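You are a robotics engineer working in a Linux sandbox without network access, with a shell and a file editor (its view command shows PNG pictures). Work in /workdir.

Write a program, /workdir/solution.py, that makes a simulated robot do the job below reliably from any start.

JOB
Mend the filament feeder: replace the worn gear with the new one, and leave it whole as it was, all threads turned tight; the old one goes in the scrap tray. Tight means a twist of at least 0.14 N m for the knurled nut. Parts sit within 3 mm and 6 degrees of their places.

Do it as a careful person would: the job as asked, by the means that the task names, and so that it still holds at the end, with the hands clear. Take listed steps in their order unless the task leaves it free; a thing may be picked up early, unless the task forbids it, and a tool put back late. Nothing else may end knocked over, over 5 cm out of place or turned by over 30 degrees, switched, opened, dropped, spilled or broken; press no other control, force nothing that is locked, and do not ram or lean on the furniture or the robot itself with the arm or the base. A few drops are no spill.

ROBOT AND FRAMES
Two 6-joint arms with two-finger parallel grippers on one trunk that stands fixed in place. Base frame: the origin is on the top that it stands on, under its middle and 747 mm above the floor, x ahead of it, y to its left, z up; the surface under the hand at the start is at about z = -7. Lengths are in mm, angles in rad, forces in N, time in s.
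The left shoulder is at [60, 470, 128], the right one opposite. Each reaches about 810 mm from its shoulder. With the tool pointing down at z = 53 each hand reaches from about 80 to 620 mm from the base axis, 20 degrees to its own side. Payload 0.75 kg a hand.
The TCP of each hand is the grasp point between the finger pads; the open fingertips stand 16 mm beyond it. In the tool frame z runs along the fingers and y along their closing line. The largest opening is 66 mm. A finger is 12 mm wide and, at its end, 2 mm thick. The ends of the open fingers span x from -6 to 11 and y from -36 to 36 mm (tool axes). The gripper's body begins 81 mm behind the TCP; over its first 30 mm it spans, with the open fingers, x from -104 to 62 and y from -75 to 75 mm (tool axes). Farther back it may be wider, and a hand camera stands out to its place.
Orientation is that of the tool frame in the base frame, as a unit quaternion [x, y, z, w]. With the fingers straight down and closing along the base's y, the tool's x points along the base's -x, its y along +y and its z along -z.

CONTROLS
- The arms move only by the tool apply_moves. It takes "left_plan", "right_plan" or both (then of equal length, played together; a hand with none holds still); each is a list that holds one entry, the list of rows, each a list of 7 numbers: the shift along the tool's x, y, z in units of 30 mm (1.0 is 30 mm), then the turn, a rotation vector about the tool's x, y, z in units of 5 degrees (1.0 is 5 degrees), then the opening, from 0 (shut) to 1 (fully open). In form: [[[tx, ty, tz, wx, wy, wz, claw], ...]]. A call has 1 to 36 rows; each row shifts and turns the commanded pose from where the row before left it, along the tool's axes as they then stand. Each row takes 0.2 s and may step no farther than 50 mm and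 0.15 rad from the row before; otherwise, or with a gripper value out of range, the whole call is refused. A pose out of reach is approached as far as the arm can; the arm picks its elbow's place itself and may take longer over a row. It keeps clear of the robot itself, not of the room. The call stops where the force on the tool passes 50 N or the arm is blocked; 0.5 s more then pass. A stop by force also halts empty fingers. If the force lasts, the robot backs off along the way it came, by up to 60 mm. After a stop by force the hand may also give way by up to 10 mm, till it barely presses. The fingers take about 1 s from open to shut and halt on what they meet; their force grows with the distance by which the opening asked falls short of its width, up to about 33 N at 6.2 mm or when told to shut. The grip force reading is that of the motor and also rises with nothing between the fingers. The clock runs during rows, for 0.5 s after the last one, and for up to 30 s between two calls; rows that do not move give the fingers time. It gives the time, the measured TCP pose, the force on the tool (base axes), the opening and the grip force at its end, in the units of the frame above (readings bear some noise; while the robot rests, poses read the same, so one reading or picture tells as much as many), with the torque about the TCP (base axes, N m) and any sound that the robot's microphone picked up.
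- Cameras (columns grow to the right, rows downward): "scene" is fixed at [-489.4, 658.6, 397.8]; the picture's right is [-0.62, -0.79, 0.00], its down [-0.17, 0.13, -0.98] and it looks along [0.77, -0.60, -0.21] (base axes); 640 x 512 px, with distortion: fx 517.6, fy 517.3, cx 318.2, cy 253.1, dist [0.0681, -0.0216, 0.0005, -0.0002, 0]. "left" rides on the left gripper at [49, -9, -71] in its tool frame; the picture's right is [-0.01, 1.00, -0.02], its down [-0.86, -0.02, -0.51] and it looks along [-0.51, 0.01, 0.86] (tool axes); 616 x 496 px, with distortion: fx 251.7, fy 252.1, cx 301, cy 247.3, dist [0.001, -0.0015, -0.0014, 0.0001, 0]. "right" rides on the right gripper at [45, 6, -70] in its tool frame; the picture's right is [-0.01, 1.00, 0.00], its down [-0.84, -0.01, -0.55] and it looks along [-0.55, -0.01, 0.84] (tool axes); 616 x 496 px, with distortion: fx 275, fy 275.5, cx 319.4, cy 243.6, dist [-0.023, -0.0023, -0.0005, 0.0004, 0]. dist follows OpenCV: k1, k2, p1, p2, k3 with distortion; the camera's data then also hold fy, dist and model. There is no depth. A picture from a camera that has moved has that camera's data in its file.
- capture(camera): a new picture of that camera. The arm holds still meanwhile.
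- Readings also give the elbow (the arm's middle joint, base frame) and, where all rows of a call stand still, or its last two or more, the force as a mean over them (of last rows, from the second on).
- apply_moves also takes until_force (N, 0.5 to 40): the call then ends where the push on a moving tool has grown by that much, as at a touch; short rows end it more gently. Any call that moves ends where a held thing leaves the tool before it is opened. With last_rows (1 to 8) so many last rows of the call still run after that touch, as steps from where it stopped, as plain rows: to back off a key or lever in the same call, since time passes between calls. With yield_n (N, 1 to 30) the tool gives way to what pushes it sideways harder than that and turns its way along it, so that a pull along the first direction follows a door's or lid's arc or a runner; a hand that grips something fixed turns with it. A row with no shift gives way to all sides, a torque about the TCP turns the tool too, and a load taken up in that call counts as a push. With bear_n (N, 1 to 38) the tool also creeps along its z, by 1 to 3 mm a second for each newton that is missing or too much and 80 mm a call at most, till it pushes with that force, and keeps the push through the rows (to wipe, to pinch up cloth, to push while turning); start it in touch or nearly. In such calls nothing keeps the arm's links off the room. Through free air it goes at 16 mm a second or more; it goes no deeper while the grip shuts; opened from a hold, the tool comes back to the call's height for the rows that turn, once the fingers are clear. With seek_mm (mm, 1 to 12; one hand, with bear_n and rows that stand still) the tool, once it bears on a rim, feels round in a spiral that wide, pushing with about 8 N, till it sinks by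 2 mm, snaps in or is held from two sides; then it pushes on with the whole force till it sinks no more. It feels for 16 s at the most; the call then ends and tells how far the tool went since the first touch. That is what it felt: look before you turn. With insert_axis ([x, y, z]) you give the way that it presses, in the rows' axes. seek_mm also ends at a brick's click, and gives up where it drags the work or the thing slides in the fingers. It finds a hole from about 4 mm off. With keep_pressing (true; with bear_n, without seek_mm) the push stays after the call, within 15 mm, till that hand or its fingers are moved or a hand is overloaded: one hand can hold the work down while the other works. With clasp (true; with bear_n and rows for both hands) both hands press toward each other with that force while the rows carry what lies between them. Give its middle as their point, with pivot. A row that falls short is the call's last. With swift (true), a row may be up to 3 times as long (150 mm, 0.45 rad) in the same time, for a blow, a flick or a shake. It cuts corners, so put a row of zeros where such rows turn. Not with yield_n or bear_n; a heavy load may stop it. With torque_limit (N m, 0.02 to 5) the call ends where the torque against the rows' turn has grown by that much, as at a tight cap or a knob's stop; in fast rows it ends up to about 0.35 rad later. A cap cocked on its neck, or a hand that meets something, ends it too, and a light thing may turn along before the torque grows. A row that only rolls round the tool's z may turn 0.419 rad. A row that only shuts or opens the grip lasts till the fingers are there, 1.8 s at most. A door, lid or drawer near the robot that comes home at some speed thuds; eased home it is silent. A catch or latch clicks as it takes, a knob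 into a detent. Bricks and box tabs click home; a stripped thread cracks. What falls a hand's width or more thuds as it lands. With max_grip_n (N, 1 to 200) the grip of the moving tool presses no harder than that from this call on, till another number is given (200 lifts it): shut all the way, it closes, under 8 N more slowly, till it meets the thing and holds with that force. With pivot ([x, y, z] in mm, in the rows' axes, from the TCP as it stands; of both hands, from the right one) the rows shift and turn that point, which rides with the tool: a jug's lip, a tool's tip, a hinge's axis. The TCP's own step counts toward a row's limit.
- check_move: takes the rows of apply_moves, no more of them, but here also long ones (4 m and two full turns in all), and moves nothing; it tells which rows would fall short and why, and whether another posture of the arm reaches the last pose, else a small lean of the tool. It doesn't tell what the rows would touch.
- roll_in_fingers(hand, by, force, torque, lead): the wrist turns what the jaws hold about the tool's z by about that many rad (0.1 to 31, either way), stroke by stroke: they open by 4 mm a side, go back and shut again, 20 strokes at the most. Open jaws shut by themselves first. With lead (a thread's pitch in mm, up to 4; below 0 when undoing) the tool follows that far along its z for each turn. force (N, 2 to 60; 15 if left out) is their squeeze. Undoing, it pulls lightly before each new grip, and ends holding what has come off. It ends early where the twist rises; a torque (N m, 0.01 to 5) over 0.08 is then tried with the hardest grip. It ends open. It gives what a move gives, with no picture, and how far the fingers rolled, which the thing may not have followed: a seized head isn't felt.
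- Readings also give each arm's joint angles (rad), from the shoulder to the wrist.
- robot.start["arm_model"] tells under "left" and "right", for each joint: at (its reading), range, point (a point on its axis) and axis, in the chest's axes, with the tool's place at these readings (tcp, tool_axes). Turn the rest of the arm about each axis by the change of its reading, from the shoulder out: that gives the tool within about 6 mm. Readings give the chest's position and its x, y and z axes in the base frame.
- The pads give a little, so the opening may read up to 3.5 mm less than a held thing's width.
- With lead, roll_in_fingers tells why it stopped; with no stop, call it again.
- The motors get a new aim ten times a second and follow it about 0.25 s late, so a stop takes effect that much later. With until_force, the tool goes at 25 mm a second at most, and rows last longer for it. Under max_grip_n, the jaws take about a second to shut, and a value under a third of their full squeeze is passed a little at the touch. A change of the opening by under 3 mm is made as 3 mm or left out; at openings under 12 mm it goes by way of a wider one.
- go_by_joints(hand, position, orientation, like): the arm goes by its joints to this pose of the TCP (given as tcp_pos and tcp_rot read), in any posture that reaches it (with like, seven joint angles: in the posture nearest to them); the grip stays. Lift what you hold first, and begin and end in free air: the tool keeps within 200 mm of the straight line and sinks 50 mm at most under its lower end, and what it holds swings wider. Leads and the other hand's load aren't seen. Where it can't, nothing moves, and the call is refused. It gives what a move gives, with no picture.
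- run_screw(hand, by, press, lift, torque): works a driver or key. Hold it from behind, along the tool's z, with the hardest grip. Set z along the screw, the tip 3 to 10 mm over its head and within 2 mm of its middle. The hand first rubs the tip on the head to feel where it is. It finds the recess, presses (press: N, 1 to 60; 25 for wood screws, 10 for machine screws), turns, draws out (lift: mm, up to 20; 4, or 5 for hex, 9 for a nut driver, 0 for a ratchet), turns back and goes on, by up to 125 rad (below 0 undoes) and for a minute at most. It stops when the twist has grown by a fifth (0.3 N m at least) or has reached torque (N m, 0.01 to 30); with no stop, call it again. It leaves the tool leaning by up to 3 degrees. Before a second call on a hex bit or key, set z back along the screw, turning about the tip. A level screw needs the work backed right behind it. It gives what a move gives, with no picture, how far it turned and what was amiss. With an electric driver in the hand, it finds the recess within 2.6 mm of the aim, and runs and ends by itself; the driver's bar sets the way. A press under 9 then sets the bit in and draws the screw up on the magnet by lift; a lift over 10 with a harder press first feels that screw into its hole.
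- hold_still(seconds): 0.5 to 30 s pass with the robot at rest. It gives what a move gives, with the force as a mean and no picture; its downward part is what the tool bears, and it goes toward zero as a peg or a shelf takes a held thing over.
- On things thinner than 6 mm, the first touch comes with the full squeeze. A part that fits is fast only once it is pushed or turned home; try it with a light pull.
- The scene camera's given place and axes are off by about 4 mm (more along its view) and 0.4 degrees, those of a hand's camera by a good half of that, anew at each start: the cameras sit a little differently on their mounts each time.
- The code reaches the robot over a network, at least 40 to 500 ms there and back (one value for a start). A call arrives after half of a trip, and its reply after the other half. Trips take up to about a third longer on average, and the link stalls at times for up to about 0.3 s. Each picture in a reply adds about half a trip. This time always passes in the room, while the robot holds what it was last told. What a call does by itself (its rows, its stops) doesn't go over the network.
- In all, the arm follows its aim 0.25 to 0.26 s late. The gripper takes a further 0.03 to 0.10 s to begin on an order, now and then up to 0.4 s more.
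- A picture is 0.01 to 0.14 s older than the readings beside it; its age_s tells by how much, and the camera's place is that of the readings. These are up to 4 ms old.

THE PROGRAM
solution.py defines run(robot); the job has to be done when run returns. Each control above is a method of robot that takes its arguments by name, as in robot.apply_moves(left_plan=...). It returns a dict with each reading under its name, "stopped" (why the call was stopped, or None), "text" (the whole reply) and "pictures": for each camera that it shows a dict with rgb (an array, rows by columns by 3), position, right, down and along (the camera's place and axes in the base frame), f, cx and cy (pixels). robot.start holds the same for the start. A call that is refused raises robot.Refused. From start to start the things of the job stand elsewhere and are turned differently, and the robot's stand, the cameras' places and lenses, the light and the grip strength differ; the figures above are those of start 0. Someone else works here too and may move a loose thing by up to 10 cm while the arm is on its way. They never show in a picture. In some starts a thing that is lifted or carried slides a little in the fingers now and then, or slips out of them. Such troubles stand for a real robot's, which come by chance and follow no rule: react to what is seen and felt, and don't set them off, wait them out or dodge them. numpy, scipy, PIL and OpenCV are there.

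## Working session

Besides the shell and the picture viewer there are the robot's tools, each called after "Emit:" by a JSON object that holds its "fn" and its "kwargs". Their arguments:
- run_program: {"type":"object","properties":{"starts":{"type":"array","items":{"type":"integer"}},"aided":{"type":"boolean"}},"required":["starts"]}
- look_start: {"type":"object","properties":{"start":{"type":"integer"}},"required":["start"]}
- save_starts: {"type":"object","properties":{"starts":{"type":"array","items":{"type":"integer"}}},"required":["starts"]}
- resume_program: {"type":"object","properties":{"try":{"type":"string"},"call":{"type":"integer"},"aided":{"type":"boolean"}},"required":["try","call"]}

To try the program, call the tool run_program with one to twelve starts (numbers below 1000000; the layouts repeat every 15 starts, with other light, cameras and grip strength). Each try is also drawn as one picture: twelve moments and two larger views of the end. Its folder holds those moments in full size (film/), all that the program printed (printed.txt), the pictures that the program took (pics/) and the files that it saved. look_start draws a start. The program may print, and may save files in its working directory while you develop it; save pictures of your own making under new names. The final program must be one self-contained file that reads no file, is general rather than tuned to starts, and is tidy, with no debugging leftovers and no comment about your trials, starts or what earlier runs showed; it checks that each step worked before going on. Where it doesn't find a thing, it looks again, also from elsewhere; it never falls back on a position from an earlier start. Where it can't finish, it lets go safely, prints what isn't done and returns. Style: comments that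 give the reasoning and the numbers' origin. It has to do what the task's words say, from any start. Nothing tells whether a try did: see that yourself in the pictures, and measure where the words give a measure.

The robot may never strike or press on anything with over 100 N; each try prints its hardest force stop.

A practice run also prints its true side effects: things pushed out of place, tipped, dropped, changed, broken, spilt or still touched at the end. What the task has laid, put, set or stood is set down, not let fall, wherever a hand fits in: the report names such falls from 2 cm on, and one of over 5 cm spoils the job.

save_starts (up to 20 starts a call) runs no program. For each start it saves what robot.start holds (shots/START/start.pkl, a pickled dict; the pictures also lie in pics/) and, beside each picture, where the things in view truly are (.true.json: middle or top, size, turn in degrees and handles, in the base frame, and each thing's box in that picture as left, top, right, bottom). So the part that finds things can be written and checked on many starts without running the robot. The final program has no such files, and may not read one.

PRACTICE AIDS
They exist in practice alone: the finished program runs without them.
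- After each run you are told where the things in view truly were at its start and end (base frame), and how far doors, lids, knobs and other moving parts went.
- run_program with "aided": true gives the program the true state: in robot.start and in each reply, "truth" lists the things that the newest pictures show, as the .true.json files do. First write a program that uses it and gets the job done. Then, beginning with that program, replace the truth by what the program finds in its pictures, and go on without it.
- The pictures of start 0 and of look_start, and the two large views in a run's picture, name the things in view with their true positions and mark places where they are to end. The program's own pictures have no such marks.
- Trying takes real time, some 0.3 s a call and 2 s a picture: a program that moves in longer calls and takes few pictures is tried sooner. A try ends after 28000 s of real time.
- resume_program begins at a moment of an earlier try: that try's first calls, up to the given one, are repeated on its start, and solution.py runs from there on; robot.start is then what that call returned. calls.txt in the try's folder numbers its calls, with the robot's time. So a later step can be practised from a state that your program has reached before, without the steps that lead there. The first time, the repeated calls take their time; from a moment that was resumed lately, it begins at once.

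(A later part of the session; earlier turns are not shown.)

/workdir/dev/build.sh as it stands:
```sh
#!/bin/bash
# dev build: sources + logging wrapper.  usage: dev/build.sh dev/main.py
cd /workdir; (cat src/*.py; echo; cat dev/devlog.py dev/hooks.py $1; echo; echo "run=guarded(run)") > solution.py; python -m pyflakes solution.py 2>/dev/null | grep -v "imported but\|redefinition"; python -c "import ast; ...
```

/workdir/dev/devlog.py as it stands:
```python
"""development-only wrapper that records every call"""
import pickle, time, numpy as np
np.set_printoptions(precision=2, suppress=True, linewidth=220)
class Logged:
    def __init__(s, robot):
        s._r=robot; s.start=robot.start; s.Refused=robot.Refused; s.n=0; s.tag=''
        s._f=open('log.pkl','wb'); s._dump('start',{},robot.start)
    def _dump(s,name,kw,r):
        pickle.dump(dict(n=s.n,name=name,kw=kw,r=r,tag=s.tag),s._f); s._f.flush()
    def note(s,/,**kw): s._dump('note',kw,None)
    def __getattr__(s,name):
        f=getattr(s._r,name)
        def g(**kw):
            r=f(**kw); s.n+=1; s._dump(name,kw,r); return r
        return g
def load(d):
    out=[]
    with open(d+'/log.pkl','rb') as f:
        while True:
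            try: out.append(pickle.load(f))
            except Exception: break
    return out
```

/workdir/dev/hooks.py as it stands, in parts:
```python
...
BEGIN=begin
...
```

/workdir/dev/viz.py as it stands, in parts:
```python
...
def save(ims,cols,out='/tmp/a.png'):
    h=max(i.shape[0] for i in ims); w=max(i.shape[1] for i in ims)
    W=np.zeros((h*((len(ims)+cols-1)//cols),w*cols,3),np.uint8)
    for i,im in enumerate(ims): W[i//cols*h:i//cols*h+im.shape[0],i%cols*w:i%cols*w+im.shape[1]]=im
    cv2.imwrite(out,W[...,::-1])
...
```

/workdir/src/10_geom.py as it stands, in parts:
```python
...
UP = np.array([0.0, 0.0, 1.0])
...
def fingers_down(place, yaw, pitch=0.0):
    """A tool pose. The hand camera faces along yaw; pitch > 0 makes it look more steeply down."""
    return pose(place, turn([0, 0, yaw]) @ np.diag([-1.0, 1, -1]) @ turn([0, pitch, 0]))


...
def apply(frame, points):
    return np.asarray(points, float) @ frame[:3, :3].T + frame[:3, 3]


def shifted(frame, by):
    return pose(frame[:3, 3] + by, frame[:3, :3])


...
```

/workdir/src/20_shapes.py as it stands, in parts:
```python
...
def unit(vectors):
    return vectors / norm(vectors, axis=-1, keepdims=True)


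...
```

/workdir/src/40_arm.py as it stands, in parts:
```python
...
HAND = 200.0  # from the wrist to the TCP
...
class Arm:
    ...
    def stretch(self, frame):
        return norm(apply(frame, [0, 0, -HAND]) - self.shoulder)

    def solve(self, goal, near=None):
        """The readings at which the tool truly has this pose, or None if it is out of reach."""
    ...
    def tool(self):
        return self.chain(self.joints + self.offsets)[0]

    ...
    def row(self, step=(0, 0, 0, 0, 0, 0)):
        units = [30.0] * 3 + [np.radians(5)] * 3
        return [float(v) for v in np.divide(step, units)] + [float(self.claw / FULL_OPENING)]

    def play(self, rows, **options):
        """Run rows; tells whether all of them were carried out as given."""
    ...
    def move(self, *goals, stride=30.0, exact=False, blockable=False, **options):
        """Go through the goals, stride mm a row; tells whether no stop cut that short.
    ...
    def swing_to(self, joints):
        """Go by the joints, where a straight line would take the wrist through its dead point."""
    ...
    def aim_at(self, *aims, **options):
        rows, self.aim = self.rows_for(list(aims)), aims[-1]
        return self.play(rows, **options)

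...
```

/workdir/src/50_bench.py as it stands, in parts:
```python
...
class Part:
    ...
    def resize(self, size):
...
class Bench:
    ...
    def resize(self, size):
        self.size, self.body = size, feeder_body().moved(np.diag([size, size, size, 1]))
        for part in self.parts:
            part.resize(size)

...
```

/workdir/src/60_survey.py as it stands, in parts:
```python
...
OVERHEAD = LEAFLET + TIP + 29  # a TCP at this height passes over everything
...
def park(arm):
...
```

Emit:
{"fn": "run_program", "kwargs": {"starts": [56,115,57,59,60,61,62,63,64,66,67,69], "aided": true}}

```text
start 56: the program ran to its end; ended at 73 s after 53 calls; force stops 0; side effects: none; picture: runs/043_start56/film.png
truly, at the start (base frame, mm): feeder body middle [125.0, 65.0, 40.0], turned -83.0 degrees; idler bearing middle [123.0, 83.0, 52.0], turned -83.0 degrees; new gear middle [200.0, 232.0, 7.0], turned 151.0 degrees; feeder cover middle [125.0, 65.0, 71.0], turned -83.0 degrees; knurled nut middle [121.0, 102.0, 82.0], turned -83.0 degrees; knurled nut middle [130.0, 28.0, 82.0], turned 119.0 degrees; feed knob middle [126.0, 63.0, 85.0], turned -83.0 degrees; worn gear middle [126.0, 63.0, 56.0], turned -83.0 degrees; scrap tray top [265.0, -130.0, -3.0], turned -75.0 degrees; leaflet middle [555.0, -18.0, 125.0], turned -89.0 degrees; scrap tray middle [265.0, -130.0, 3.0], turned -75.0 degrees; parts tray middle [259.0, 266.0, -2.0], turned -95.0 degrees; toy crab middle [457.0, -389.0, 4.0], turned -22.0 degrees; clicker case middle [190.0, -378.0, 4.0], turned -17.0 degrees
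truly, at the end (base frame, mm): feeder body middle [125.0, 65.0, 40.0], turned -83.0 degrees; idler bearing middle [123.0, 83.0, 52.0], turned -83.0 degrees; new gear middle [200.0, 232.0, 7.0], turned 151.0 degrees; feeder cover middle [125.0, 65.0, 71.0], turned -83.0 degrees; knurled nut middle [121.0, 102.0, 82.0], turned -83.0 degrees; knurled nut middle [130.0, 28.0, 82.0], turned 119.0 degrees; feed knob middle [126.0, 63.0, 85.0], turned -83.0 degrees; worn gear middle [126.0, 63.0, 56.0], turned -83.0 degrees; scrap tray top [265.0, -130.0, -3.0], turned -75.0 degrees; leaflet middle [555.0, -18.0, 125.0], turned -89.0 degrees; parts tray middle [259.0, 266.0, -2.0], turned -95.0 degrees; toy crab middle [457.0, -389.0, 4.0], turned -22.0 degrees; scrap tray middle [265.0, -130.0, 3.0], turned -75.0 degrees; clicker case middle [190.0, -378.0, 4.0], turned -17.0 degrees
Stopped: the right camera's views of the feeder do not agree. Not done: find the feeder, the trays and the new gear; pull the knob off; undo the first nut; undo the second nut; lift the cover off; put the worn gear in the scrap tray; fit the new gear; put the cover back; screw the first nut on tight; screw the second nut on tight; straighten the feeder; press the knob back on; check the work.

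start 115: the program ran to its end; ended at 1149 s after 637 calls; force stops 0; side effects: none; picture: runs/043_start115/film.png
truly, at the start (base frame, mm): feeder body middle [120.0, -50.0, 42.0], turned -81.0 degrees; idler bearing middle [117.0, -32.0, 54.0], turned -81.0 degrees; new gear middle [263.0, 63.0, 8.0], turned 166.0 degrees; feeder cover middle [120.0, -50.0, 74.0], turned -81.0 degrees; knurled nut middle [114.0, -13.0, 84.0], turned 130.0 degrees; knurled nut middle [126.0, -87.0, 84.0], turned -81.0 degrees; feed knob middle [120.0, -52.0, 87.0], turned -81.0 degrees; worn gear middle [120.0, -52.0, 58.0], turned -81.0 degrees; leaflet middle [531.0, 25.0, 127.0], turned -89.0 degrees; parts tray middle [296.0, 121.0, -1.0], turned -78.0 degrees; scrap tray middle [194.0, -273.0, 4.0], turned -124.0 degrees; toy crab middle [391.0, -562.0, 6.0], turned 48.0 degrees; clicker case middle [204.0, -576.0, 5.0], turned 39.0 degrees
truly, at the end (base frame, mm): feeder body middle [126.0, -43.0, 42.0], turned -81.0 degrees; idler bearing middle [123.0, -25.0, 54.0], turned -81.0 degrees; new gear middle [127.0, -45.0, 58.0], turned 144.0 degrees; feeder cover middle [127.0, -43.0, 73.0], turned -81.0 degrees; knurled nut middle [120.0, -6.0, 84.0], turned 81.0 degrees; knurled nut middle [132.0, -80.0, 84.0], turned -172.0 degrees; feed knob middle [127.0, -45.0, 87.0], turned -83.0 degrees; worn gear middle [195.0, -275.0, 8.0], turned -124.0 degrees; scrap tray top [194.0, -273.0, -2.0], turned -124.0 degrees; scrap tray middle [194.0, -273.0, 4.0], turned -124.0 degrees; toy crab middle [391.0, -562.0, 6.0], turned 48.0 degrees; clicker case middle [204.0, -576.0, 5.0], turned 39.0 degrees; parts tray middle [296.0, 121.0, -1.0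], turned -78.0 degrees

start 57: the program ran to its end; ended at 1475 s after 777 calls; force stops 0; side effects: none; picture: runs/043_start57/film.png
truly, at the start (base frame, mm): feeder body middle [321.0, -99.0, 44.0], turned -107.0 degrees; idler bearing middle [326.0, -83.0, 54.0], turned -107.0 degrees; new gear middle [260.0, 85.0, 12.0], turned -135.0 degrees; feeder cover middle [321.0, -99.0, 73.0], turned -107.0 degrees; knurled nut middle [331.0, -65.0, 84.0], turned 114.0 degrees; knurled nut middle [311.0, -133.0, 83.0], turned -111.0 degrees; feed knob middle [320.0, -101.0, 86.0], turned -107.0 degrees; worn gear middle [320.0, -101.0, 58.0], turned -107.0 degrees; scrap tray top [194.0, -228.0, 2.0], turned -85.0 degrees; parts tray middle [283.0, 127.0, 4.0], turned -78.0 degrees; leaflet middle [581.0, -192.0, 131.0], turned -91.0 degrees; scrap tray middle [194.0, -228.0, 8.0], turned -85.0 degrees; toy crab middle [339.0, -551.0, 10.0], turned 6.0 degrees; clicker case middle [201.0, -587.0, 9.0], turned 15.0 degrees
truly, at the end (base frame, mm): feeder body middle [318.0, -97.0, 44.0], turned -113.0 degrees; new gear middle [318.0, -99.0, 58.0], turned 156.0 degrees; feeder cover middle [318.0, -96.0, 73.0], turned -113.0 degrees; knurled nut middle [332.0, -65.0, 83.0], turned 163.0 degrees; knurled nut middle [305.0, -130.0, 83.0], turned -66.0 degrees; feed knob middle [318.0, -99.0, 86.0], turned -112.0 degrees; worn gear middle [195.0, -226.0, 12.0], turned -115.0 degrees; scrap tray top [195.0, -226.0, 2.0], turned -85.0 degrees; toy crab middle [339.0, -551.0, 10.0], turned 6.0 degrees; scrap tray middle [195.0, -226.0, 8.0], turned -85.0 degrees; clicker case middle [201.0, -587.0, 9.0], turned 15.0 degrees; parts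 tray middle [283.0, 127.0, 4.0], turned -78.0 degrees; leaflet middle [581.0, -192.0, 131.0], turned -91.0 degrees

start 59: the program ran to its end; ended at 1265 s after 661 calls; force stops 0; side effects: none; picture: runs/043_start59/film.png
truly, at the start (base frame, mm): feeder body middle [130.0, 58.0, 44.0], turned 78.0 degrees; idler bearing middle [126.0, 41.0, 55.0], turned 78.0 degrees; new gear middle [157.0, -90.0, 13.0], turned -98.0 degrees; feeder cover middle [130.0, 58.0, 74.0], turned 78.0 degrees; knurled nut middle [122.0, 23.0, 84.0], turned -127.0 degrees; knurled nut middle [137.0, 92.0, 84.0], turned -19.0 degrees; feed knob middle [130.0, 60.0, 87.0], turned 78.0 degrees; worn gear middle [130.0, 60.0, 59.0], turned 78.0 degrees; scrap tray top [197.0, 280.0, 3.0], turned 94.0 degrees; clicker case middle [325.0, 522.0, 10.0], turned -172.0 degrees; parts tray middle [105.0, -137.0, 4.0], turned 81.0 degrees; toy crab middle [147.0, 600.0, 11.0], turned 122.0 degrees; scrap tray middle [197.0, 280.0, 9.0], turned 94.0 degrees
truly, at the end (base frame, mm): feeder body middle [128.0, 53.0, 44.0], turned 77.0 degrees; idler bearing middle [124.0, 37.0, 55.0], turned 77.0 degrees; new gear middle [128.0, 56.0, 59.0], turned -111.0 degrees; feeder cover middle [128.0, 54.0, 74.0], turned 77.0 degrees; knurled nut middle [120.0, 19.0, 83.0], turned 167.0 degrees; knurled nut middle [135.0, 88.0, 83.0], turned -102.0 degrees; feed knob middle [128.0, 55.0, 87.0], turned 84.0 degrees; worn gear middle [196.0, 279.0, 12.0], turned 124.0 degrees; scrap tray top [196.0, 280.0, 3.0], turned 94.0 degrees; clicker case middle [325.0, 522.0, 10.0], turned -172.0 degrees; scrap tray middle [196.0, 280.0, 9.0], turned 94.0 degrees; toy crab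 middle [147.0, 600.0, 11.0], turned 122.0 degrees; parts tray middle [105.0, -138.0, 4.0], turned 80.0 degrees

start 60: the program ran to its end; ended at 1150 s after 647 calls; force stops 0; side effects: none; picture: runs/043_start60/film.png
truly, at the start (base frame, mm): feeder body middle [145.0, -91.0, 40.0], turned -42.0 degrees; idler bearing middle [131.0, -79.0, 52.0], turned -42.0 degrees; new gear middle [249.0, 65.0, 6.0], turned 90.0 degrees; feeder cover middle [145.0, -91.0, 71.0], turned -42.0 degrees; knurled nut middle [117.0, -66.0, 82.0], turned 49.0 degrees; knurled nut middle [173.0, -117.0, 83.0], turned 80.0 degrees; feed knob middle [146.0, -93.0, 85.0], turned -42.0 degrees; worn gear middle [146.0, -93.0, 56.0], turned -42.0 degrees; scrap tray top [232.0, -267.0, -3.0], turned -109.0 degrees; toy crab middle [264.0, -610.0, 4.0], turned -18.0 degrees; scrap tray middle [232.0, -267.0, 3.0], turned -109.0 degrees; leaflet middle [517.0, -178.0, 125.0], turned -84.0 degrees; parts tray middle [286.0, 99.0, -2.0], turned -87.0 degrees
truly, at the end (base frame, mm): feeder body middle [144.0, -94.0, 40.0], turned -42.0 degrees; idler bearing middle [131.0, -81.0, 52.0], turned -42.0 degrees; new gear middle [146.0, -95.0, 56.0], turned 137.0 degrees; feeder cover middle [144.0, -94.0, 71.0], turned -42.0 degrees; knurled nut middle [117.0, -68.0, 82.0], turned -47.0 degrees; feed knob middle [146.0, -95.0, 85.0], turned -45.0 degrees; worn gear middle [232.0, -266.0, 7.0], turned -154.0 degrees; scrap tray top [232.0, -267.0, -3.0], turned -109.0 degrees; scrap tray middle [232.0, -267.0, 3.0], turned -109.0 degrees; toy crab middle [264.0, -610.0, 4.0], turned -18.0 degrees; leaflet middle [517.0, -178.0, 125.0], turned -84.0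 degrees; clicker case middle [155.0, -606.0, 3.0], turned 39.0 degrees; parts tray middle [286.0, 99.0, -2.0], turned -87.0 degrees

start 61: the program ran to its end; ended at 1210 s after 671 calls; force stops 0; side effects: none; picture: runs/043_start61/film.png
truly, at the start (base frame, mm): feeder body middle [138.0, 52.0, 40.0], turned 109.0 degrees; idler bearing middle [144.0, 34.0, 51.0], turned 109.0 degrees; new gear middle [249.0, -97.0, 6.0], turned -110.0 degrees; feeder cover middle [138.0, 52.0, 71.0], turned 109.0 degrees; knurled nut middle [150.0, 16.0, 82.0], turned 109.0 degrees; knurled nut middle [126.0, 88.0, 82.0], turned -62.0 degrees; feed knob middle [137.0, 54.0, 85.0], turned 109.0 degrees; worn gear middle [137.0, 54.0, 55.0], turned 109.0 degrees; scrap tray top [22.0, 236.0, -4.0], turned 122.0 degrees; parts tray middle [242.0, -154.0, -3.0], turned 144.0 degrees; scrap tray middle [22.0, 236.0, 2.0], turned 122.0 degrees
truly, at the end (base frame, mm): feeder body middle [141.0, 57.0, 40.0], turned 112.0 degrees; idler bearing middle [148.0, 40.0, 51.0], turned 112.0 degrees; new gear middle [140.0, 59.0, 55.0], turned -87.0 degrees; feeder cover middle [141.0, 58.0, 71.0], turned 112.0 degrees; knurled nut middle [155.0, 22.0, 82.0], turned -44.0 degrees; knurled nut middle [127.0, 92.0, 82.0], turned -171.0 degrees; feed knob middle [140.0, 59.0, 85.0], turned 110.0 degrees; worn gear middle [23.0, 234.0, 6.0], turned 67.0 degrees; scrap tray top [22.0, 238.0, -4.0], turned 122.0 degrees; parts tray middle [242.0, -154.0, -3.0], turned 144.0 degrees; scrap tray middle [22.0, 238.0, 2.0], turned 122.0 degrees

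start 62: the program ran to its end; ended at 1368 s after 720 calls; force stops 0; side effects: none; picture: runs/043_start62/film.png
truly, at the start (base frame, mm): feeder body middle [309.0, -21.0, 39.0], turned -59.0 degrees; idler bearing middle [300.0, -5.0, 50.0], turned -59.0 degrees; new gear middle [195.0, 129.0, 5.0], turned 31.0 degrees; feeder cover middle [309.0, -21.0, 70.0], turned -59.0 degrees; knurled nut middle [290.0, 11.0, 81.0], turned 74.0 degrees; knurled nut middle [329.0, -53.0, 80.0], turned -59.0 degrees; feed knob middle [310.0, -22.0, 84.0], turned -59.0 degrees; worn gear middle [310.0, -22.0, 54.0], turned -59.0 degrees; scrap tray top [165.0, -194.0, -5.0], turned -61.0 degrees; leaflet middle [534.0, 76.0, 124.0], turned -87.0 degrees; scrap tray middle [165.0, -194.0, 1.0], turned -61.0 degrees; parts tray middle [235.0, 178.0, -4.0], turned -68.0 degrees; clicker case middle [231.0, -470.0, 1.0], turned -3.0 degrees; toy crab middle [372.0, -492.0, 3.0], turned 38.0 degrees
truly, at the end (base frame, mm): feeder body middle [308.0, -22.0, 39.0], turned -63.0 degrees; idler bearing middle [299.0, -6.0, 50.0], turned -63.0 degrees; new gear middle [309.0, -24.0, 54.0], turned 13.0 degrees; feeder cover middle [308.0, -23.0, 70.0], turned -63.0 degrees; knurled nut middle [291.0, 12.0, 80.0], turned 56.0 degrees; knurled nut middle [325.0, -55.0, 80.0], turned -136.0 degrees; feed knob middle [309.0, -24.0, 84.0], turned -62.0 degrees; worn gear middle [163.0, -196.0, 5.0], turned -106.0 degrees; scrap tray top [164.0, -195.0, -5.0], turned -61.0 degrees; clicker case middle [231.0, -470.0, 1.0], turned -3.0 degrees; toy crab middle [372.0, -492.0, 3.0], turned 38.0 degrees; parts tray middle [235.0, 178.0, -4.0], turned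 -68.0 degrees; scrap tray middle [164.0, -195.0, 1.0], turned -61.0 degrees

start 63: the program ran to its end; ended at 1245 s after 665 calls; force stops 0; side effects: none; picture: runs/043_start63/film.png
truly, at the start (base frame, mm): feeder body middle [169.0, 3.0, 42.0], turned -19.0 degrees; idler bearing middle [152.0, 9.0, 54.0], turned -19.0 degrees; new gear middle [200.0, 222.0, 8.0], turned -145.0 degrees; feeder cover middle [169.0, 3.0, 74.0], turned -19.0 degrees; knurled nut middle [133.0, 15.0, 84.0], turned -19.0 degrees; knurled nut middle [205.0, -9.0, 85.0], turned 153.0 degrees; feed knob middle [171.0, 3.0, 88.0], turned -19.0 degrees; worn gear middle [171.0, 3.0, 58.0], turned -19.0 degrees; scrap tray top [219.0, -164.0, -1.0], turned -101.0 degrees; parts tray middle [259.0, 258.0, -1.0], turned -89.0 degrees; leaflet middle [523.0, 63.0, 127.0], turned -75.0 degrees; scrap tray middle [219.0, -164.0, 5.0], turned -101.0 degrees; toy crab middle [425.0, -395.0, 6.0], turned 42.0 degrees; clicker case middle [292.0, -438.0, 5.0], turned -29.0 degrees
truly, at the end (base frame, mm): feeder body middle [166.0, 10.0, 42.0], turned -23.0 degrees; idler bearing middle [149.0, 18.0, 54.0], turned -23.0 degrees; new gear middle [169.0, 10.0, 58.0], turned -131.0 degrees; feeder cover middle [166.0, 10.0, 74.0], turned -23.0 degrees; knurled nut middle [132.0, 25.0, 84.0], turned 130.0 degrees; knurled nut middle [201.0, -4.0, 84.0], turned 2.0 degrees; feed knob middle [168.0, 10.0, 88.0], turned -14.0 degrees; worn gear middle [221.0, -163.0, 9.0], turned -117.0 degrees; scrap tray top [219.0, -164.0, -1.0], turned -101.0 degrees; clicker case middle [292.0, -438.0, 5.0], turned -29.0 degrees; toy crab middle [425.0, -395.0, 6.0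], turned 42.0 degrees; parts tray middle [259.0, 258.0, -1.0], turned -89.0 degrees; scrap tray middle [219.0, -164.0, 5.0], turned -101.0 degrees

start 64: the program ran to its end; ended at 1549 s after 740 calls; force stops 0; side effects: none; picture: runs/043_start64/film.png
truly, at the start (base frame, mm): feeder body middle [150.0, 99.0, 38.0], turned 81.0 degrees; new gear middle [95.0, -96.0, 5.0], turned -50.0 degrees; feeder cover middle [150.0, 99.0, 69.0], turned 81.0 degrees; knurled nut middle [145.0, 63.0, 79.0], turned 81.0 degrees; knurled nut middle [156.0, 135.0, 79.0], turned -17.0 degrees; feed knob middle [151.0, 101.0, 82.0], turned 81.0 degrees; worn gear middle [151.0, 101.0, 53.0], turned 81.0 degrees; scrap tray top [35.0, 276.0, -4.0], turned 98.0 degrees; parts tray middle [36.0, -137.0, -3.0], turned 92.0 degrees; scrap tray middle [35.0, 276.0, 1.0], turned 98.0 degrees; clicker case middle [169.0, 601.0, 3.0], turned 176.0 degrees
truly, at the end (base frame, mm): feeder body middle [149.0, 101.0, 38.0], turned 77.0 degrees; feeder cover middle [150.0, 101.0, 69.0], turned 77.0 degrees; knurled nut middle [141.0, 66.0, 79.0], turned -125.0 degrees; knurled nut middle [158.0, 137.0, 79.0], turned -165.0 degrees; feed knob middle [150.0, 103.0, 82.0], turned 79.0 degrees; worn gear middle [36.0, 274.0, 5.0], turned 82.0 degrees; scrap tray top [35.0, 275.0, -4.0], turned 98.0 degrees; clicker case middle [169.0, 601.0, 3.0], turned 176.0 degrees; scrap tray middle [35.0, 275.0, 1.0], turned 98.0 degrees

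start 66: the program ran to its end; ended at 1226 s after 692 calls; force stops 0; side effects: none; picture: runs/043_start66/film.png
truly, at the start (base frame, mm): feeder body middle [152.0, 5.0, 36.0], turned -24.0 degrees; idler bearing middle [137.0, 12.0, 47.0], turned -24.0 degrees; new gear middle [211.0, 192.0, 4.0], turned 82.0 degrees; feeder cover middle [152.0, 5.0, 66.0], turned -24.0 degrees; knurled nut middle [120.0, 19.0, 77.0], turned 121.0 degrees; knurled nut middle [185.0, -10.0, 76.0], turned -24.0 degrees; feed knob middle [154.0, 4.0, 79.0], turned -24.0 degrees; worn gear middle [154.0, 4.0, 51.0], turned -24.0 degrees; scrap tray top [271.0, -137.0, -6.0], turned -76.0 degrees; parts tray middle [252.0, 219.0, -4.0], turned -80.0 degrees; scrap tray middle [271.0, -137.0, 1.0], turned -76.0 degrees; leaflet middle [521.0, 61.0, 123.0], turned -72.0 degrees; clicker case middle [214.0, -410.0, 2.0], turned -23.0 degrees
truly, at the end (base frame, mm): feeder body middle [146.0, -3.0, 36.0], turned -23.0 degrees; idler bearing middle [129.0, 4.0, 47.0], turned -23.0 degrees; new gear middle [148.0, -4.0, 51.0], turned 85.0 degrees; feeder cover middle [145.0, -3.0, 66.0], turned -23.0 degrees; knurled nut middle [112.0, 11.0, 76.0], turned 159.0 degrees; knurled nut middle [179.0, -17.0, 76.0], turned -27.0 degrees; feed knob middle [147.0, -4.0, 79.0], turned -23.0 degrees; worn gear middle [271.0, -139.0, 4.0], turned -122.0 degrees; scrap tray top [271.0, -137.0, -6.0], turned -76.0 degrees; clicker case middle [214.0, -410.0, 2.0], turned -23.0 degrees; toy crab middle [421.0, -507.0, 1.0], turned 41.0 degrees; parts tray middle [252.0, 219.0, -4.0], turned -80.0 degrees; scrap tray middle [271.0, -137.0, 1.0], turned -76.0 degrees

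start 67: the program ran to its end; ended at 1159 s after 657 calls; force stops 0; side effects: none; picture: runs/043_start67/film.png
truly, at the start (base frame, mm): feeder body middle [196.0, 55.0, 43.0], turned -171.0 degrees; idler bearing middle [215.0, 58.0, 54.0], turned -171.0 degrees; new gear middle [268.0, -82.0, 9.0], turned -75.0 degrees; feeder cover middle [196.0, 55.0, 74.0], turned -171.0 degrees; knurled nut middle [234.0, 61.0, 85.0], turned -171.0 degrees; knurled nut middle [159.0, 49.0, 85.0], turned 93.0 degrees; feed knob middle [194.0, 55.0, 88.0], turned -171.0 degrees; worn gear middle [194.0, 55.0, 58.0], turned -171.0 degrees; parts tray middle [256.0, -156.0, 0.0], turned 125.0 degrees
truly, at the end (base frame, mm): feeder body middle [195.0, 61.0, 43.0], turned -174.0 degrees; idler bearing middle [214.0, 63.0, 54.0], turned -174.0 degrees; new gear middle [193.0, 61.0, 58.0], turned -129.0 degrees; feeder cover middle [195.0, 61.0, 74.0], turned -174.0 degrees; knurled nut middle [233.0, 65.0, 85.0], turned 115.0 degrees; knurled nut middle [158.0, 57.0, 85.0], turned 36.0 degrees; feed knob middle [193.0, 61.0, 88.0], turned -174.0 degrees; worn gear middle [34.0, 173.0, 8.0], turned 122.0 degrees; scrap tray top [34.0, 174.0, -2.0], turned 137.0 degrees; parts tray middle [256.0, -156.0, 0.0], turned 125.0 degrees

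start 69: the program ran to its end; ended at 1368 s after 645 calls; force stops 0; side effects: none; picture: runs/043_start69/film.png
truly, at the start (base frame, mm): feeder body middle [317.0, -67.0, 38.0], turned -50.0 degrees; idler bearing middle [305.0, -53.0, 49.0], turned -50.0 degrees; new gear middle [192.0, 120.0, 4.0], turned -16.0 degrees; feeder cover middle [317.0, -67.0, 69.0], turned -50.0 degrees; knurled nut middle [292.0, -39.0, 80.0], turned 171.0 degrees; knurled nut middle [341.0, -95.0, 79.0], turned 54.0 degrees; feed knob middle [318.0, -69.0, 82.0], turned -50.0 degrees; worn gear middle [318.0, -69.0, 53.0], turned -50.0 degrees; scrap tray top [228.0, -288.0, -6.0], turned -70.0 degrees; leaflet middle [545.0, -114.0, 123.0], turned -84.0 degrees; scrap tray middle [228.0, -288.0, 0.0], turned -70.0 degrees; parts tray middle [235.0, 132.0, -5.0], turned -94.0 degrees; toy crab middle [334.0, -534.0, 2.0], turned -29.0 degrees
truly, at the end (base frame, mm): feeder body middle [313.0, -78.0, 38.0], turned -52.0 degrees; idler bearing middle [301.0, -64.0, 49.0], turned -52.0 degrees; new gear middle [314.0, -80.0, 53.0], turned 22.0 degrees; feeder cover middle [312.0, -79.0, 68.0], turned -52.0 degrees; knurled nut middle [289.0, -49.0, 79.0], turned -144.0 degrees; knurled nut middle [336.0, -107.0, 79.0], turned -11.0 degrees; feed knob middle [314.0, -80.0, 82.0], turned -51.0 degrees; worn gear middle [228.0, -288.0, 4.0], turned -130.0 degrees; scrap tray top [228.0, -288.0, -6.0], turned -70.0 degrees; scrap tray middle [228.0, -288.0, 0.0], turned -70.0 degrees; toy crab middle [334.0, -534.0, 2.0], turned -29.0 degrees; clicker case middle [244.0, -558.0, 0.0], turned -46.0 degrees; parts tray middle [235.0, 132.0, -5.0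], turned -94.0 degrees; leaflet middle [545.0, -114.0, 123.0], turned -84.0 degrees
```

```bash
cd /workdir && head -5 runs/043_start56/out.txt; head -3 runs/043_start115/out.txt; grep -E "DRAG|CAME|Trouble:|Error|hold MISSED|SLIP|thud|STRAIGHT" runs/043*/out.txt | cut -c1-200; ls runs/043_start56/pics; cat src/45*; python - <<'EOF'
import glob
from PIL import Image
fs=sorted(f for f in glob.glob('/workdir/runs/043_start56/pics/*.png'))[:15]
W=Image.new('RGB',(4*462,4*372))
for i,f in enumerate(fs): W.paste(Image.open(f).resize((462,372)),(i%4*462,i//4*372))
W.save('/tmp/m.png')
EOF
```

```text
2   swung [ 0.99  0.95  0.03 -0.    2.12  0.98] [ 0.99  0.6   0.71 -0.    1.73  0.98] None
3     ! right stopped in row 16 (right hand): the arm was blocked; the commanded pose is now the measured one {}
11     ! right  {'right hand out of reach, approached as far as the arm can': 'row 1 (row 1: joint 3, 5 at its end (1 is at the shoulder); short by 30.0 mm and 0.017 rad)'}
13     ! right  {'right hand out of reach, approached as far as the arm can': 'row 1 (row 1: joint 3, 5 at its end (1 is at the shoulder); short by 39.0 mm and 0.052 rad)'}
15     ! right  {'right hand out of reach, approached as far as the arm can': 'row 1 (row 1: joint 3, 5 at its end (1 is at the shoulder); short by 36.0 mm and 0.052 rad)'}
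1   swung [0.99 0.66 0.67 0.   1.77 0.98] [0.99 0.61 0.69 0.   1.76 0.98] None
38 calibrated [6.1  6.84] [121.28 -49.87  -6.56] 0.98 [array([ 0.02,  0.58, -0.02, -1.92,  0.75, -2.62]), array([ 1.53,  0.96,  0.54, -2.91, -2.54,  5.08])] [0.65 0.45 0.49 0.33 0.09 0.47 0.88 0.67 0.51 0.5 ]
38 HUNT new gear [289.72 120.31  -6.56]
runs/043_start56/out.txt:<run_path>.Trouble: the right camera's views of the feeder do not agree
runs/043_start56/out.txt:<run_path>.Trouble: the right camera's views of the feeder do not agree
000_left.json
000_left.png
000_right.json
000_right.png
000_scene.json
000_scene.png
006_left.json
006_left.png
008_left.json
008_left.png
010_left.json
010_left.png
014_right.json
014_right.png
016_right.json
016_right.png
018_right.json
018_right.png
024_right.json
024_right.png
026_right.json
026_right.png
028_right.json
028_right.png
031_right.json
031_right.png
036_left.json
036_left.png
038_left.json
038_left.png
040_left.json
040_left.png
044_right.json
044_right.png
046_right.json
046_right.png
048_right.json
048_right.png
054_right.json
054_right.png
056_right.json
056_right.png
058_right.json
058_right.png
061_right.json
061_right.png
# How far the joints' readings are from their true angles (measured spread), and how well
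# the feeder's x, y, z, yaw and size are known before the calibration.
OFFSET_SPREAD = [0.015, 0.012, 0.012, 0.05, 0.025, 0.05]
FEEDER_SPREAD = [30, 30, 6, 0.2, 0.03]


def calibrate(arms, sightings, feeder):
    """Find the arms' joint offsets from views of the feeder, which stands upright and still.

    sightings lists (arm, joints, the feeder's pose in the camera's frame).
    Gives the feeder's pose, its size relative to the model, and each view's error in mm."""
    top = pose([0, 0, 90])  # where the work is done, and where the pictures fix the pose best

    def errors(x):
        size = 1 + x[4]  # a larger feeder that looks the same is farther away
        for arm, offsets in zip(arms, x[5:].reshape(-1, 6)):
            arm.offsets = offsets
        places = [arm.chain(joints + arm.offsets)[0] @ arm.mount @ pose(seen[:3, 3] * size, seen[:3, :3])
                  for arm, joints, seen in sightings]
        return np.array([gap(feeder @ upright(x[:3], x[3]) @ top, place @ top) for place in places])

    def misfit(state):
        scaled = (errors(state * spread) / [0.3, 0.3, 0.3, 0.004, 0.004, 0.003]).ravel()
        return np.r_[scaled / (1 + (scaled / 2) ** 2) ** 0.25, state]  # damps the pull of a bad view

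    spread = np.array(FEEDER_SPREAD + OFFSET_SPREAD * len(arms))
    x = least_squares(misfit, np.zeros(len(spread))).x * spread
    return feeder @ upright(x[:3], x[3]), 1 + x[4], norm(errors(x)[:, :3], axis=1)
```

```bash
cd /workdir && python - <<'EOF'
import sys; sys.path.insert(0,'dev')
from devlog import *
L=load('runs/043_start56')
for e in L:
    if e['name']=='go_by_joints' or e['n'] in (1,3):
        print(e['n'],e['name'],e['kw'] if e['name']=='go_by_joints' else '',e['r']['time'],e['r']['right_joint angles'],e['r']['right_tcp_pos'])
print(L[2]['r']['text'][:1200])
EOF
```

```text
1 apply_moves  1.2 [0.986, 0.892, 0.0, 0.141, 0.0, 2.108, 0.983] [351.5, -29.4, 224.4]
2 go_by_joints {'hand': 'right', 'position': [352.1492086310997, -28.727014704559416, 220.32800746153544], 'orientation': [-0.001217158434671257, 0.9986858588398845, 0.042496720253917354, 0.02861996936140078], 'like': [0.9860167921761008, 0.6028654278605627, 0.0, 0.7066588104784417, -4.2966880724252203e-05, 1.7301202346814604, 0.9827397400349434]} 2.6 [0.986, 0.951, 0.0, 0.033, 0.0, 2.124, 0.981] [355.9, -23.7, 220.1]
3 apply_moves  6.8 [0.859, 0.792, 0.0, 0.059, 0.007, 2.197, 0.873] [385.2, -91.1, 295.5]
17 go_by_joints {'hand': 'right', 'position': [385.4511493943743, -90.82947521636387, 294.85817638438607], 'orientation': [0.004757613901246653, 0.9953625964802663, 0.07483628219418811, 0.06025112036619155], 'like': [0.859058648039142, 0.4622463531104943, 0.0, 0.6941907256800929, 0.006309465365396579, 1.7934209196434283, 0.8697509452771004]} 18.0 [0.859, 0.803, 0.0, 0.033, 0.009, 2.169, 0.873] [390.3, -85.0, 296.5]
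27 go_by_joints {'hand': 'right', 'position': [424.721092725327, -134.19845090655457, 305.1874813910856], 'orientation': [0.008169838973416709, 0.9942515519603513, 0.07922428978739084, 0.0715584870107311], 'like': [0.7361217513262335, 0.4392585243614732, 0.0, 0.6980543625132405, 0.020495649276088882, 1.7918941716116785, 0.7583263258980963]} 38.7 [0.737, 0.791, 0.0, 0.031, 0.024, 2.176, 0.768] [430.7, -129.4, 303.5]
42 go_by_joints {'hand': 'right', 'position': [456.380173175888, -176.52660916327523, 311.7496024060996], 'orientation': [0.00994181060751509, 0.9934572217782341, 0.07952799858414483, 0.08135850502385851], 'like': [0.6244419341263816, 0.42523364732014474, 0.0, 0.6994628125044188, 0.032706240008832294, 1.791650448325012, 0.6543747772659718]} 52.9 [0.625, 0.759, 0.0, 0.037, 0.044, 2.166, 0.672] [461.2, -172.0, 318.2]
52 go_by_joints {'hand': 'right', 'position': [474.15300635036317, -199.2011038296581, 307.55844786953105], 'orientation': [0.008947604453610696, 0.9939325447650857, 0.07493190895479797, 0.08002028400182347], 'like': [0.5631813255708492, 0.4356151874881372, 0.0, 0.6963125523081611, 0.04053143640990153, 1.7940379839091958, 0.5935862373048536]} 70.8 [0.564, 0.777, 0.0, 0.033, 0.047, 2.166, 0.613] [481.1, -194.9, 310.5]
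time: 2.6
left_tcp_pos: [301.8, 399.0, 309.7]
left_tcp_rot: [0.001, 1.0, 0.0, -0.003]
left_ft_force: [4.5, -2.3, 4.0]
left_wrist_torque: [0.03, 0.13, 0.0]
left_opening: 66.0
left_grasp_force: 0.0
left_joint angles: [0.286, -0.316, 0.0, 1.625, 0.0, 1.838, 0.283]
left_elbow: [24.9, 479.8, 431.9]
right_tcp_pos: [355.9, -23.7, 220.1]
right_tcp_rot: [-0.002, 1.0, 0.014, 0.01]
right_ft_force: [4.4, 5.4, 5.9]
right_wrist_torque: [0.02, 0.02, 0.02]
right_opening: 66.0
right_grasp_force: 0.1
right_joint angles: [0.986, 0.951, 0.0, 0.033, 0.0, 2.124, 0.981]
right_elbow: [214.0, -236.8, 254.0]
chest position: [-0.1, -0.1, 128.2]
chest axes: [[1.0, 0.0, 0.0], [0.0, 1.0, 0.0], [0.0, 0.0, 1.0]]
```

```bash
cd /workdir && cat > dev/exp_el.py <<'EOF'
def run(robot):
    robot=BEGIN(robot); a=Arm(robot,'right')
    def show(t): print(t,a.reply['time'],a.joints,a.tool[:3,3],round(a.stretch(a.tool),1),(a.reply['stopped'] or '')[:60],[v[:70] for k,v in a.reply.items() if 'approached' in k])
    def radial(mm,n,hold=0,**kw):
        d=a.tool[:3,:3].T@unit(apply(a.tool,[0,0,-HAND])-a.shoulder)*mm/n
        a.play([a.row([*d,0,0,0])]*n+[a.row()]*hold,**kw)
    def stuck():
        if a.joints[2]>0.1: radial(-5,2); show('in')
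        return a.joints[2]<0.2
    a.play([a.row()]*3); show('wait')
    stuck()
    for mm,n in((3,3),(8,2),(25,1)):
        radial(mm,n,3); show(f'out{mm}')
        radial(-15,1); show('back')
        if a.joints[2]>0.25: return
    for e in (0.2,0.26):
        j=a.joints.copy(); j[2]=e; a.swing_to(j); show('swing')
    radial(-15,1); show('back')
    if a.joints[2]>0.25: return
    a.swing_to(a.solve(fingers_down([300, a.own * 400, OVERHEAD], 0))); show('park')
EOF
dev/build.sh dev/exp_el.py
```

```text
(no output)
```

Emit:
{"fn": "run_program", "kwargs": {"starts": [56], "aided": true}}

```text
start 56: the program ran to its end; ended at 11 s after 11 calls; force stops 0; side effects: none; picture: runs/044_start56/film.png
truly, at the start (base frame, mm): feeder body middle [125.0, 65.0, 40.0], turned -83.0 degrees; idler bearing middle [123.0, 83.0, 52.0], turned -83.0 degrees; new gear middle [200.0, 232.0, 7.0], turned 151.0 degrees; feeder cover middle [125.0, 65.0, 71.0], turned -83.0 degrees; knurled nut middle [121.0, 102.0, 82.0], turned -83.0 degrees; knurled nut middle [130.0, 28.0, 82.0], turned 119.0 degrees; feed knob middle [126.0, 63.0, 85.0], turned -83.0 degrees; worn gear middle [126.0, 63.0, 56.0], turned -83.0 degrees; scrap tray top [265.0, -130.0, -3.0], turned -75.0 degrees; leaflet middle [555.0, -18.0, 125.0], turned -89.0 degrees; scrap tray middle [265.0, -130.0, 3.0], turned -75.0 degrees; parts tray middle [259.0, 266.0, -2.0], turned -95.0 degrees; toy crab middle [457.0, -389.0, 4.0], turned -22.0 degrees; clicker case middle [190.0, -378.0, 4.0], turned -17.0 degrees
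truly, at the end (base frame, mm): feeder body middle [125.0, 65.0, 40.0], turned -83.0 degrees; idler bearing middle [123.0, 83.0, 52.0], turned -83.0 degrees; new gear middle [200.0, 232.0, 7.0], turned 151.0 degrees; feeder cover middle [125.0, 65.0, 71.0], turned -83.0 degrees; knurled nut middle [121.0, 102.0, 82.0], turned -83.0 degrees; knurled nut middle [130.0, 28.0, 82.0], turned 119.0 degrees; feed knob middle [126.0, 63.0, 85.0], turned -83.0 degrees; worn gear middle [126.0, 63.0, 56.0], turned -83.0 degrees; scrap tray top [265.0, -130.0, -3.0], turned -75.0 degrees; scrap tray middle [265.0, -130.0, 3.0], turned -75.0 degrees; leaflet middle [555.0, -18.0, 125.0], turned -89.0 degrees; parts tray middle [259.0, 266.0, -2.0], turned -95.0 degrees; clicker case middle [190.0, -378.0, 4.0], turned -17.0 degrees; toy crab middle [457.0, -389.0, 4.0], turned -22.0 degrees
wait 1.2 [0.99 0.88 0.18 0.   2.09 0.98] [352.08 -28.75 220.44] 605.9  []
in 2.1 [0.99 0.95 0.03 0.   2.17 0.98] [350.55 -31.13 222.75] 603.9  []
out3 3.9 [0.99 0.95 0.03 0.   2.17 0.98] [350.43 -31.32 222.82] 603.9  []
back 4.6 [ 0.99  0.95  0.06 -0.    2.15  0.98] [351.56 -29.53 214.9 ] 604.6  ['row 1 (row 1: joint 3, 5 at its end (1 is at the shoulder); short by 1']
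out8 5.7 [0.99 0.9  0.17 0.   2.1  0.98] [352.59 -27.93 210.86] 605.9  ['row 2 (row 2: the arm is stretched; short by 4.0 mm and 0.0 rad)']
back 6.5 [0.99 0.95 0.04 0.   2.21 0.98] [346.04 -37.7  219.66] 604.0  []
out25 7.5 [0.99 0.91 0.15 0.   2.11 0.98] [352.33 -28.25 211.5 ] 605.8  ['row 1 (row 1: the arm is stretched; short by 10.0 mm and 0.0 rad)']
back 8.3 [0.99 0.95 0.04 0.   2.21 0.98] [345.89 -38.05 220.76] 604.0  []
swing 9.5 [0.99 0.98 0.19 0.   2.21 0.98] [341.99 -43.69 170.6 ] 606.0  []
swing 10.3 [0.98 0.98 0.27 0.   2.2  0.98] [339.35 -48.23 151.46] 605.5  []
back 11.1 [0.99 0.82 0.64 0.   2.02 0.98] [331.26 -59.81 132.83] 591.3  []
```

```bash
cd /workdir && cat > dev/exp_el.py <<'EOF'
def run(robot):
    robot=BEGIN(robot); a=min((Arm(robot,s) for s in('left','right')),key=lambda a:a.joints[2])
    def show(t): print(t,a.reply['time'],a.joints,a.tool[:3,3],round(a.stretch(a.tool),1),a.force,(a.reply['stopped'] or '')[:60],[v[:90] for k,v in a.reply.items() if 'approached' in k])
    def radial(mm,n,hold=0,**kw):
        d=a.tool[:3,:3].T@unit(apply(a.tool,[0,0,-HAND])-a.shoulder)*mm/n
        a.play([a.row([*d,0,0,0])]*n+[a.row()]*hold,**kw)
    def unbend():
        pinned=a.joints.copy(); pinned[4]=a.limits[4,1]
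        a.aim_at(pinned,*np.linspace(pinned,pinned+(0.6-pinned[2])*np.array([0,-0.5,1,0,0,0]),12)[1:]); show('unbend')
    a.play([a.row()]*3); show('wait'); j0=a.joints.copy()
    if a.joints[2]<0.2: radial(-5,2); show('in'); radial(-15,1); show('in')
    unbend()
    if a.joints[2]<0.3: unbend()
    a.parked=False; park(a); show('parked')
EOF
dev/build.sh dev/exp_el.py
```

```text
(no output)
```

Emit:
{"fn": "run_program", "kwargs": {"starts": [56,196], "aided": true}}

```text
start 56: the program ran to its end; ended at 14 s after 7 calls; force stops 0; side effects: none; picture: runs/045_start56/film.png
truly, at the start (base frame, mm): feeder body middle [125.0, 65.0, 40.0], turned -83.0 degrees; idler bearing middle [123.0, 83.0, 52.0], turned -83.0 degrees; new gear middle [200.0, 232.0, 7.0], turned 151.0 degrees; feeder cover middle [125.0, 65.0, 71.0], turned -83.0 degrees; knurled nut middle [121.0, 102.0, 82.0], turned -83.0 degrees; knurled nut middle [130.0, 28.0, 82.0], turned 119.0 degrees; feed knob middle [126.0, 63.0, 85.0], turned -83.0 degrees; worn gear middle [126.0, 63.0, 56.0], turned -83.0 degrees; scrap tray top [265.0, -130.0, -3.0], turned -75.0 degrees; leaflet middle [555.0, -18.0, 125.0], turned -89.0 degrees; scrap tray middle [265.0, -130.0, 3.0], turned -75.0 degrees; parts tray middle [259.0, 266.0, -2.0], turned -95.0 degrees; toy crab middle [457.0, -389.0, 4.0], turned -22.0 degrees; clicker case middle [190.0, -378.0, 4.0], turned -17.0 degrees
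truly, at the end (base frame, mm): feeder body middle [125.0, 65.0, 40.0], turned -83.0 degrees; idler bearing middle [123.0, 83.0, 52.0], turned -83.0 degrees; new gear middle [200.0, 232.0, 7.0], turned 151.0 degrees; feeder cover middle [125.0, 65.0, 71.0], turned -83.0 degrees; knurled nut middle [121.0, 102.0, 82.0], turned -83.0 degrees; knurled nut middle [130.0, 28.0, 82.0], turned 119.0 degrees; feed knob middle [126.0, 63.0, 85.0], turned -83.0 degrees; worn gear middle [126.0, 63.0, 56.0], turned -83.0 degrees; scrap tray top [265.0, -130.0, -3.0], turned -75.0 degrees; leaflet middle [555.0, -18.0, 125.0], turned -89.0 degrees; scrap tray middle [265.0, -130.0, 3.0], turned -75.0 degrees; parts tray middle [259.0, 266.0, -2.0], turned -95.0 degrees; toy crab middle [457.0, -389.0, 4.0], turned -22.0 degrees
wait 1.2 [0.99 0.88 0.18 0.   2.09 0.98] [352.08 -28.75 220.44] 605.9 [0.1 0.3 0.8]  []
in 2.1 [0.99 0.95 0.03 0.   2.17 0.98] [350.55 -31.13 222.75] 603.9 [3.5 6.4 6.1]  []
in 2.9 [0.99 0.95 0.03 0.   2.19 0.98] [348.5  -34.25 220.58] 603.9 [4.4 5.7 6.1]  []
unbend 5.8 [0.99 0.96 0.03 0.   2.21 0.98] [346.09 -37.62 218.34] 603.9 [4.  6.  6.1]  []
unbend 9.2 [0.99 0.96 0.03 0.   2.21 0.98] [346.09 -37.62 218.34] 603.9 [4.8 6.2 6.5]  []
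parked 14.3 [0.9  0.8  0.05 0.01 2.2  0.91] [370.34 -78.76 294.07] 604.4 [ 0.2  0.1 -2.2] stopped in row 15 (right hand): the arm was blocked; the com []

start 196: the program ran to its end; ended at 9 s after 3 calls; force stops 0; side effects: none; picture: runs/045_start196/film.png
truly, at the start (base frame, mm): feeder body middle [138.0, 52.0, 40.0], turned 109.0 degrees; idler bearing middle [144.0, 34.0, 51.0], turned 109.0 degrees; new gear middle [249.0, -97.0, 6.0], turned -110.0 degrees; feeder cover middle [138.0, 52.0, 71.0], turned 109.0 degrees; knurled nut middle [150.0, 16.0, 82.0], turned 109.0 degrees; knurled nut middle [126.0, 88.0, 82.0], turned -62.0 degrees; feed knob middle [137.0, 54.0, 85.0], turned 109.0 degrees; worn gear middle [137.0, 54.0, 55.0], turned 109.0 degrees; scrap tray top [22.0, 236.0, -4.0], turned 122.0 degrees; parts tray middle [242.0, -154.0, -3.0], turned 144.0 degrees; scrap tray middle [22.0, 236.0, 2.0], turned 122.0 degrees
truly, at the end (base frame, mm): feeder body middle [138.0, 52.0, 40.0], turned 109.0 degrees; idler bearing middle [144.0, 34.0, 51.0], turned 109.0 degrees; new gear middle [249.0, -97.0, 6.0], turned -110.0 degrees; feeder cover middle [138.0, 52.0, 71.0], turned 109.0 degrees; knurled nut middle [150.0, 16.0, 82.0], turned 109.0 degrees; knurled nut middle [126.0, 88.0, 82.0], turned -62.0 degrees; feed knob middle [137.0, 54.0, 85.0], turned 109.0 degrees; worn gear middle [137.0, 54.0, 55.0], turned 109.0 degrees; scrap tray top [22.0, 236.0, -4.0], turned 122.0 degrees; parts tray middle [242.0, -154.0, -3.0], turned 144.0 degrees
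wait 1.3 [1.1  0.78 0.28 0.   2.11 1.1 ] [289.02 -16.82 247.7 ] 605.4 [3.8 8.9 2. ]  []
unbend 4.7 [ 1.1   0.63  0.61 -0.    2.19  1.1 ] [263.94 -66.88 242.8 ] 593.3 [4.3 8.7 2.2]  []
parked 8.4 [ 0.27 -0.33  1.64  0.02  1.83  0.27] [ 299.83 -401.72  307.67] 454.8 [4.8 1.  4.7]  []
```

```bash
cd /workdir && cat > dev/exp_el.py <<'EOF'
def run(robot):
    robot=BEGIN(robot); a=min((Arm(robot,s) for s in('left','right')),key=lambda a:a.joints[2])
    def show(t): print(t,a.joints[[1,2,4]],a.tool[:3,3].round(),(a.reply['stopped'] or '')[:60],[v[:60] for k,v in a.reply.items() if 'approached' in k])
    def radial(mm,n,hold=0,**kw):
        d=a.tool[:3,:3].T@unit(apply(a.tool,[0,0,-HAND])-a.shoulder)*mm/n
        a.play([a.row([*d,0,0,0])]*n+[a.row()]*hold,**kw)
    j0=a.joints.copy()
    def stick():
        a.parked=False
        lifted = shifted(a.tool, UP * np.clip(OVERHEAD - a.tool[2, 3], 0, 110))
        a.move(lifted, fingers_down([300, a.own * 400, OVERHEAD], 0), stride=40); show('stuck')
    def unbend(pin):
        j=a.joints.copy()
        if pin: j[4]=a.limits[4,1]
        by=0.4-j[2]
        a.aim_at(j,*np.linspace(j,j+by*np.array([0,0,1,0,pin-1,0]),12)[1:]); show(f'unbend {pin}')
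    stick()
    for pin in (0,1,1):
        unbend(pin)
        if a.joints[2]>0.3: break
        a.aim_at(a.joints-[0,0.18,0,0,0,0]); show('up')
    stick()
EOF
dev/build.sh dev/exp_el.py
```

```text
(no output)
```

Emit:
{"fn": "run_program", "kwargs": {"starts": [56], "aided": true}}

```text
start 56: the program ran to its end; ended at 11 s after 3 calls; force stops 0; side effects: none; picture: runs/046_start56/film.png
truly, at the start (base frame, mm): feeder body middle [125.0, 65.0, 40.0], turned -83.0 degrees; idler bearing middle [123.0, 83.0, 52.0], turned -83.0 degrees; new gear middle [200.0, 232.0, 7.0], turned 151.0 degrees; feeder cover middle [125.0, 65.0, 71.0], turned -83.0 degrees; knurled nut middle [121.0, 102.0, 82.0], turned -83.0 degrees; knurled nut middle [130.0, 28.0, 82.0], turned 119.0 degrees; feed knob middle [126.0, 63.0, 85.0], turned -83.0 degrees; worn gear middle [126.0, 63.0, 56.0], turned -83.0 degrees; scrap tray top [265.0, -130.0, -3.0], turned -75.0 degrees; leaflet middle [555.0, -18.0, 125.0], turned -89.0 degrees; scrap tray middle [265.0, -130.0, 3.0], turned -75.0 degrees; parts tray middle [259.0, 266.0, -2.0], turned -95.0 degrees; toy crab middle [457.0, -389.0, 4.0], turned -22.0 degrees; clicker case middle [190.0, -378.0, 4.0], turned -17.0 degrees
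truly, at the end (base frame, mm): feeder body middle [125.0, 65.0, 40.0], turned -83.0 degrees; idler bearing middle [123.0, 83.0, 52.0], turned -83.0 degrees; new gear middle [200.0, 232.0, 7.0], turned 151.0 degrees; feeder cover middle [125.0, 65.0, 71.0], turned -83.0 degrees; knurled nut middle [121.0, 102.0, 82.0], turned -83.0 degrees; knurled nut middle [130.0, 28.0, 82.0], turned 119.0 degrees; feed knob middle [126.0, 63.0, 85.0], turned -83.0 degrees; worn gear middle [126.0, 63.0, 56.0], turned -83.0 degrees; scrap tray top [265.0, -130.0, -3.0], turned -75.0 degrees; clicker case middle [190.0, -378.0, 4.0], turned -17.0 degrees; parts tray middle [259.0, 266.0, -2.0], turned -95.0 degrees; toy crab middle [457.0, -389.0, 4.0], turned -22.0 degrees; scrap tray middle [265.0, -130.0, 3.0], turned -75.0 degrees
stuck [0.78 0.03 2.21] [353. -71. 305.] stopped in row 16 (right hand): the arm was blocked; the com []
unbend 0 [0.82 0.35 1.87] [390. -21. 207.]  []
stuck [-0.33  1.64  1.81] [ 302. -399.  309.]  []
```

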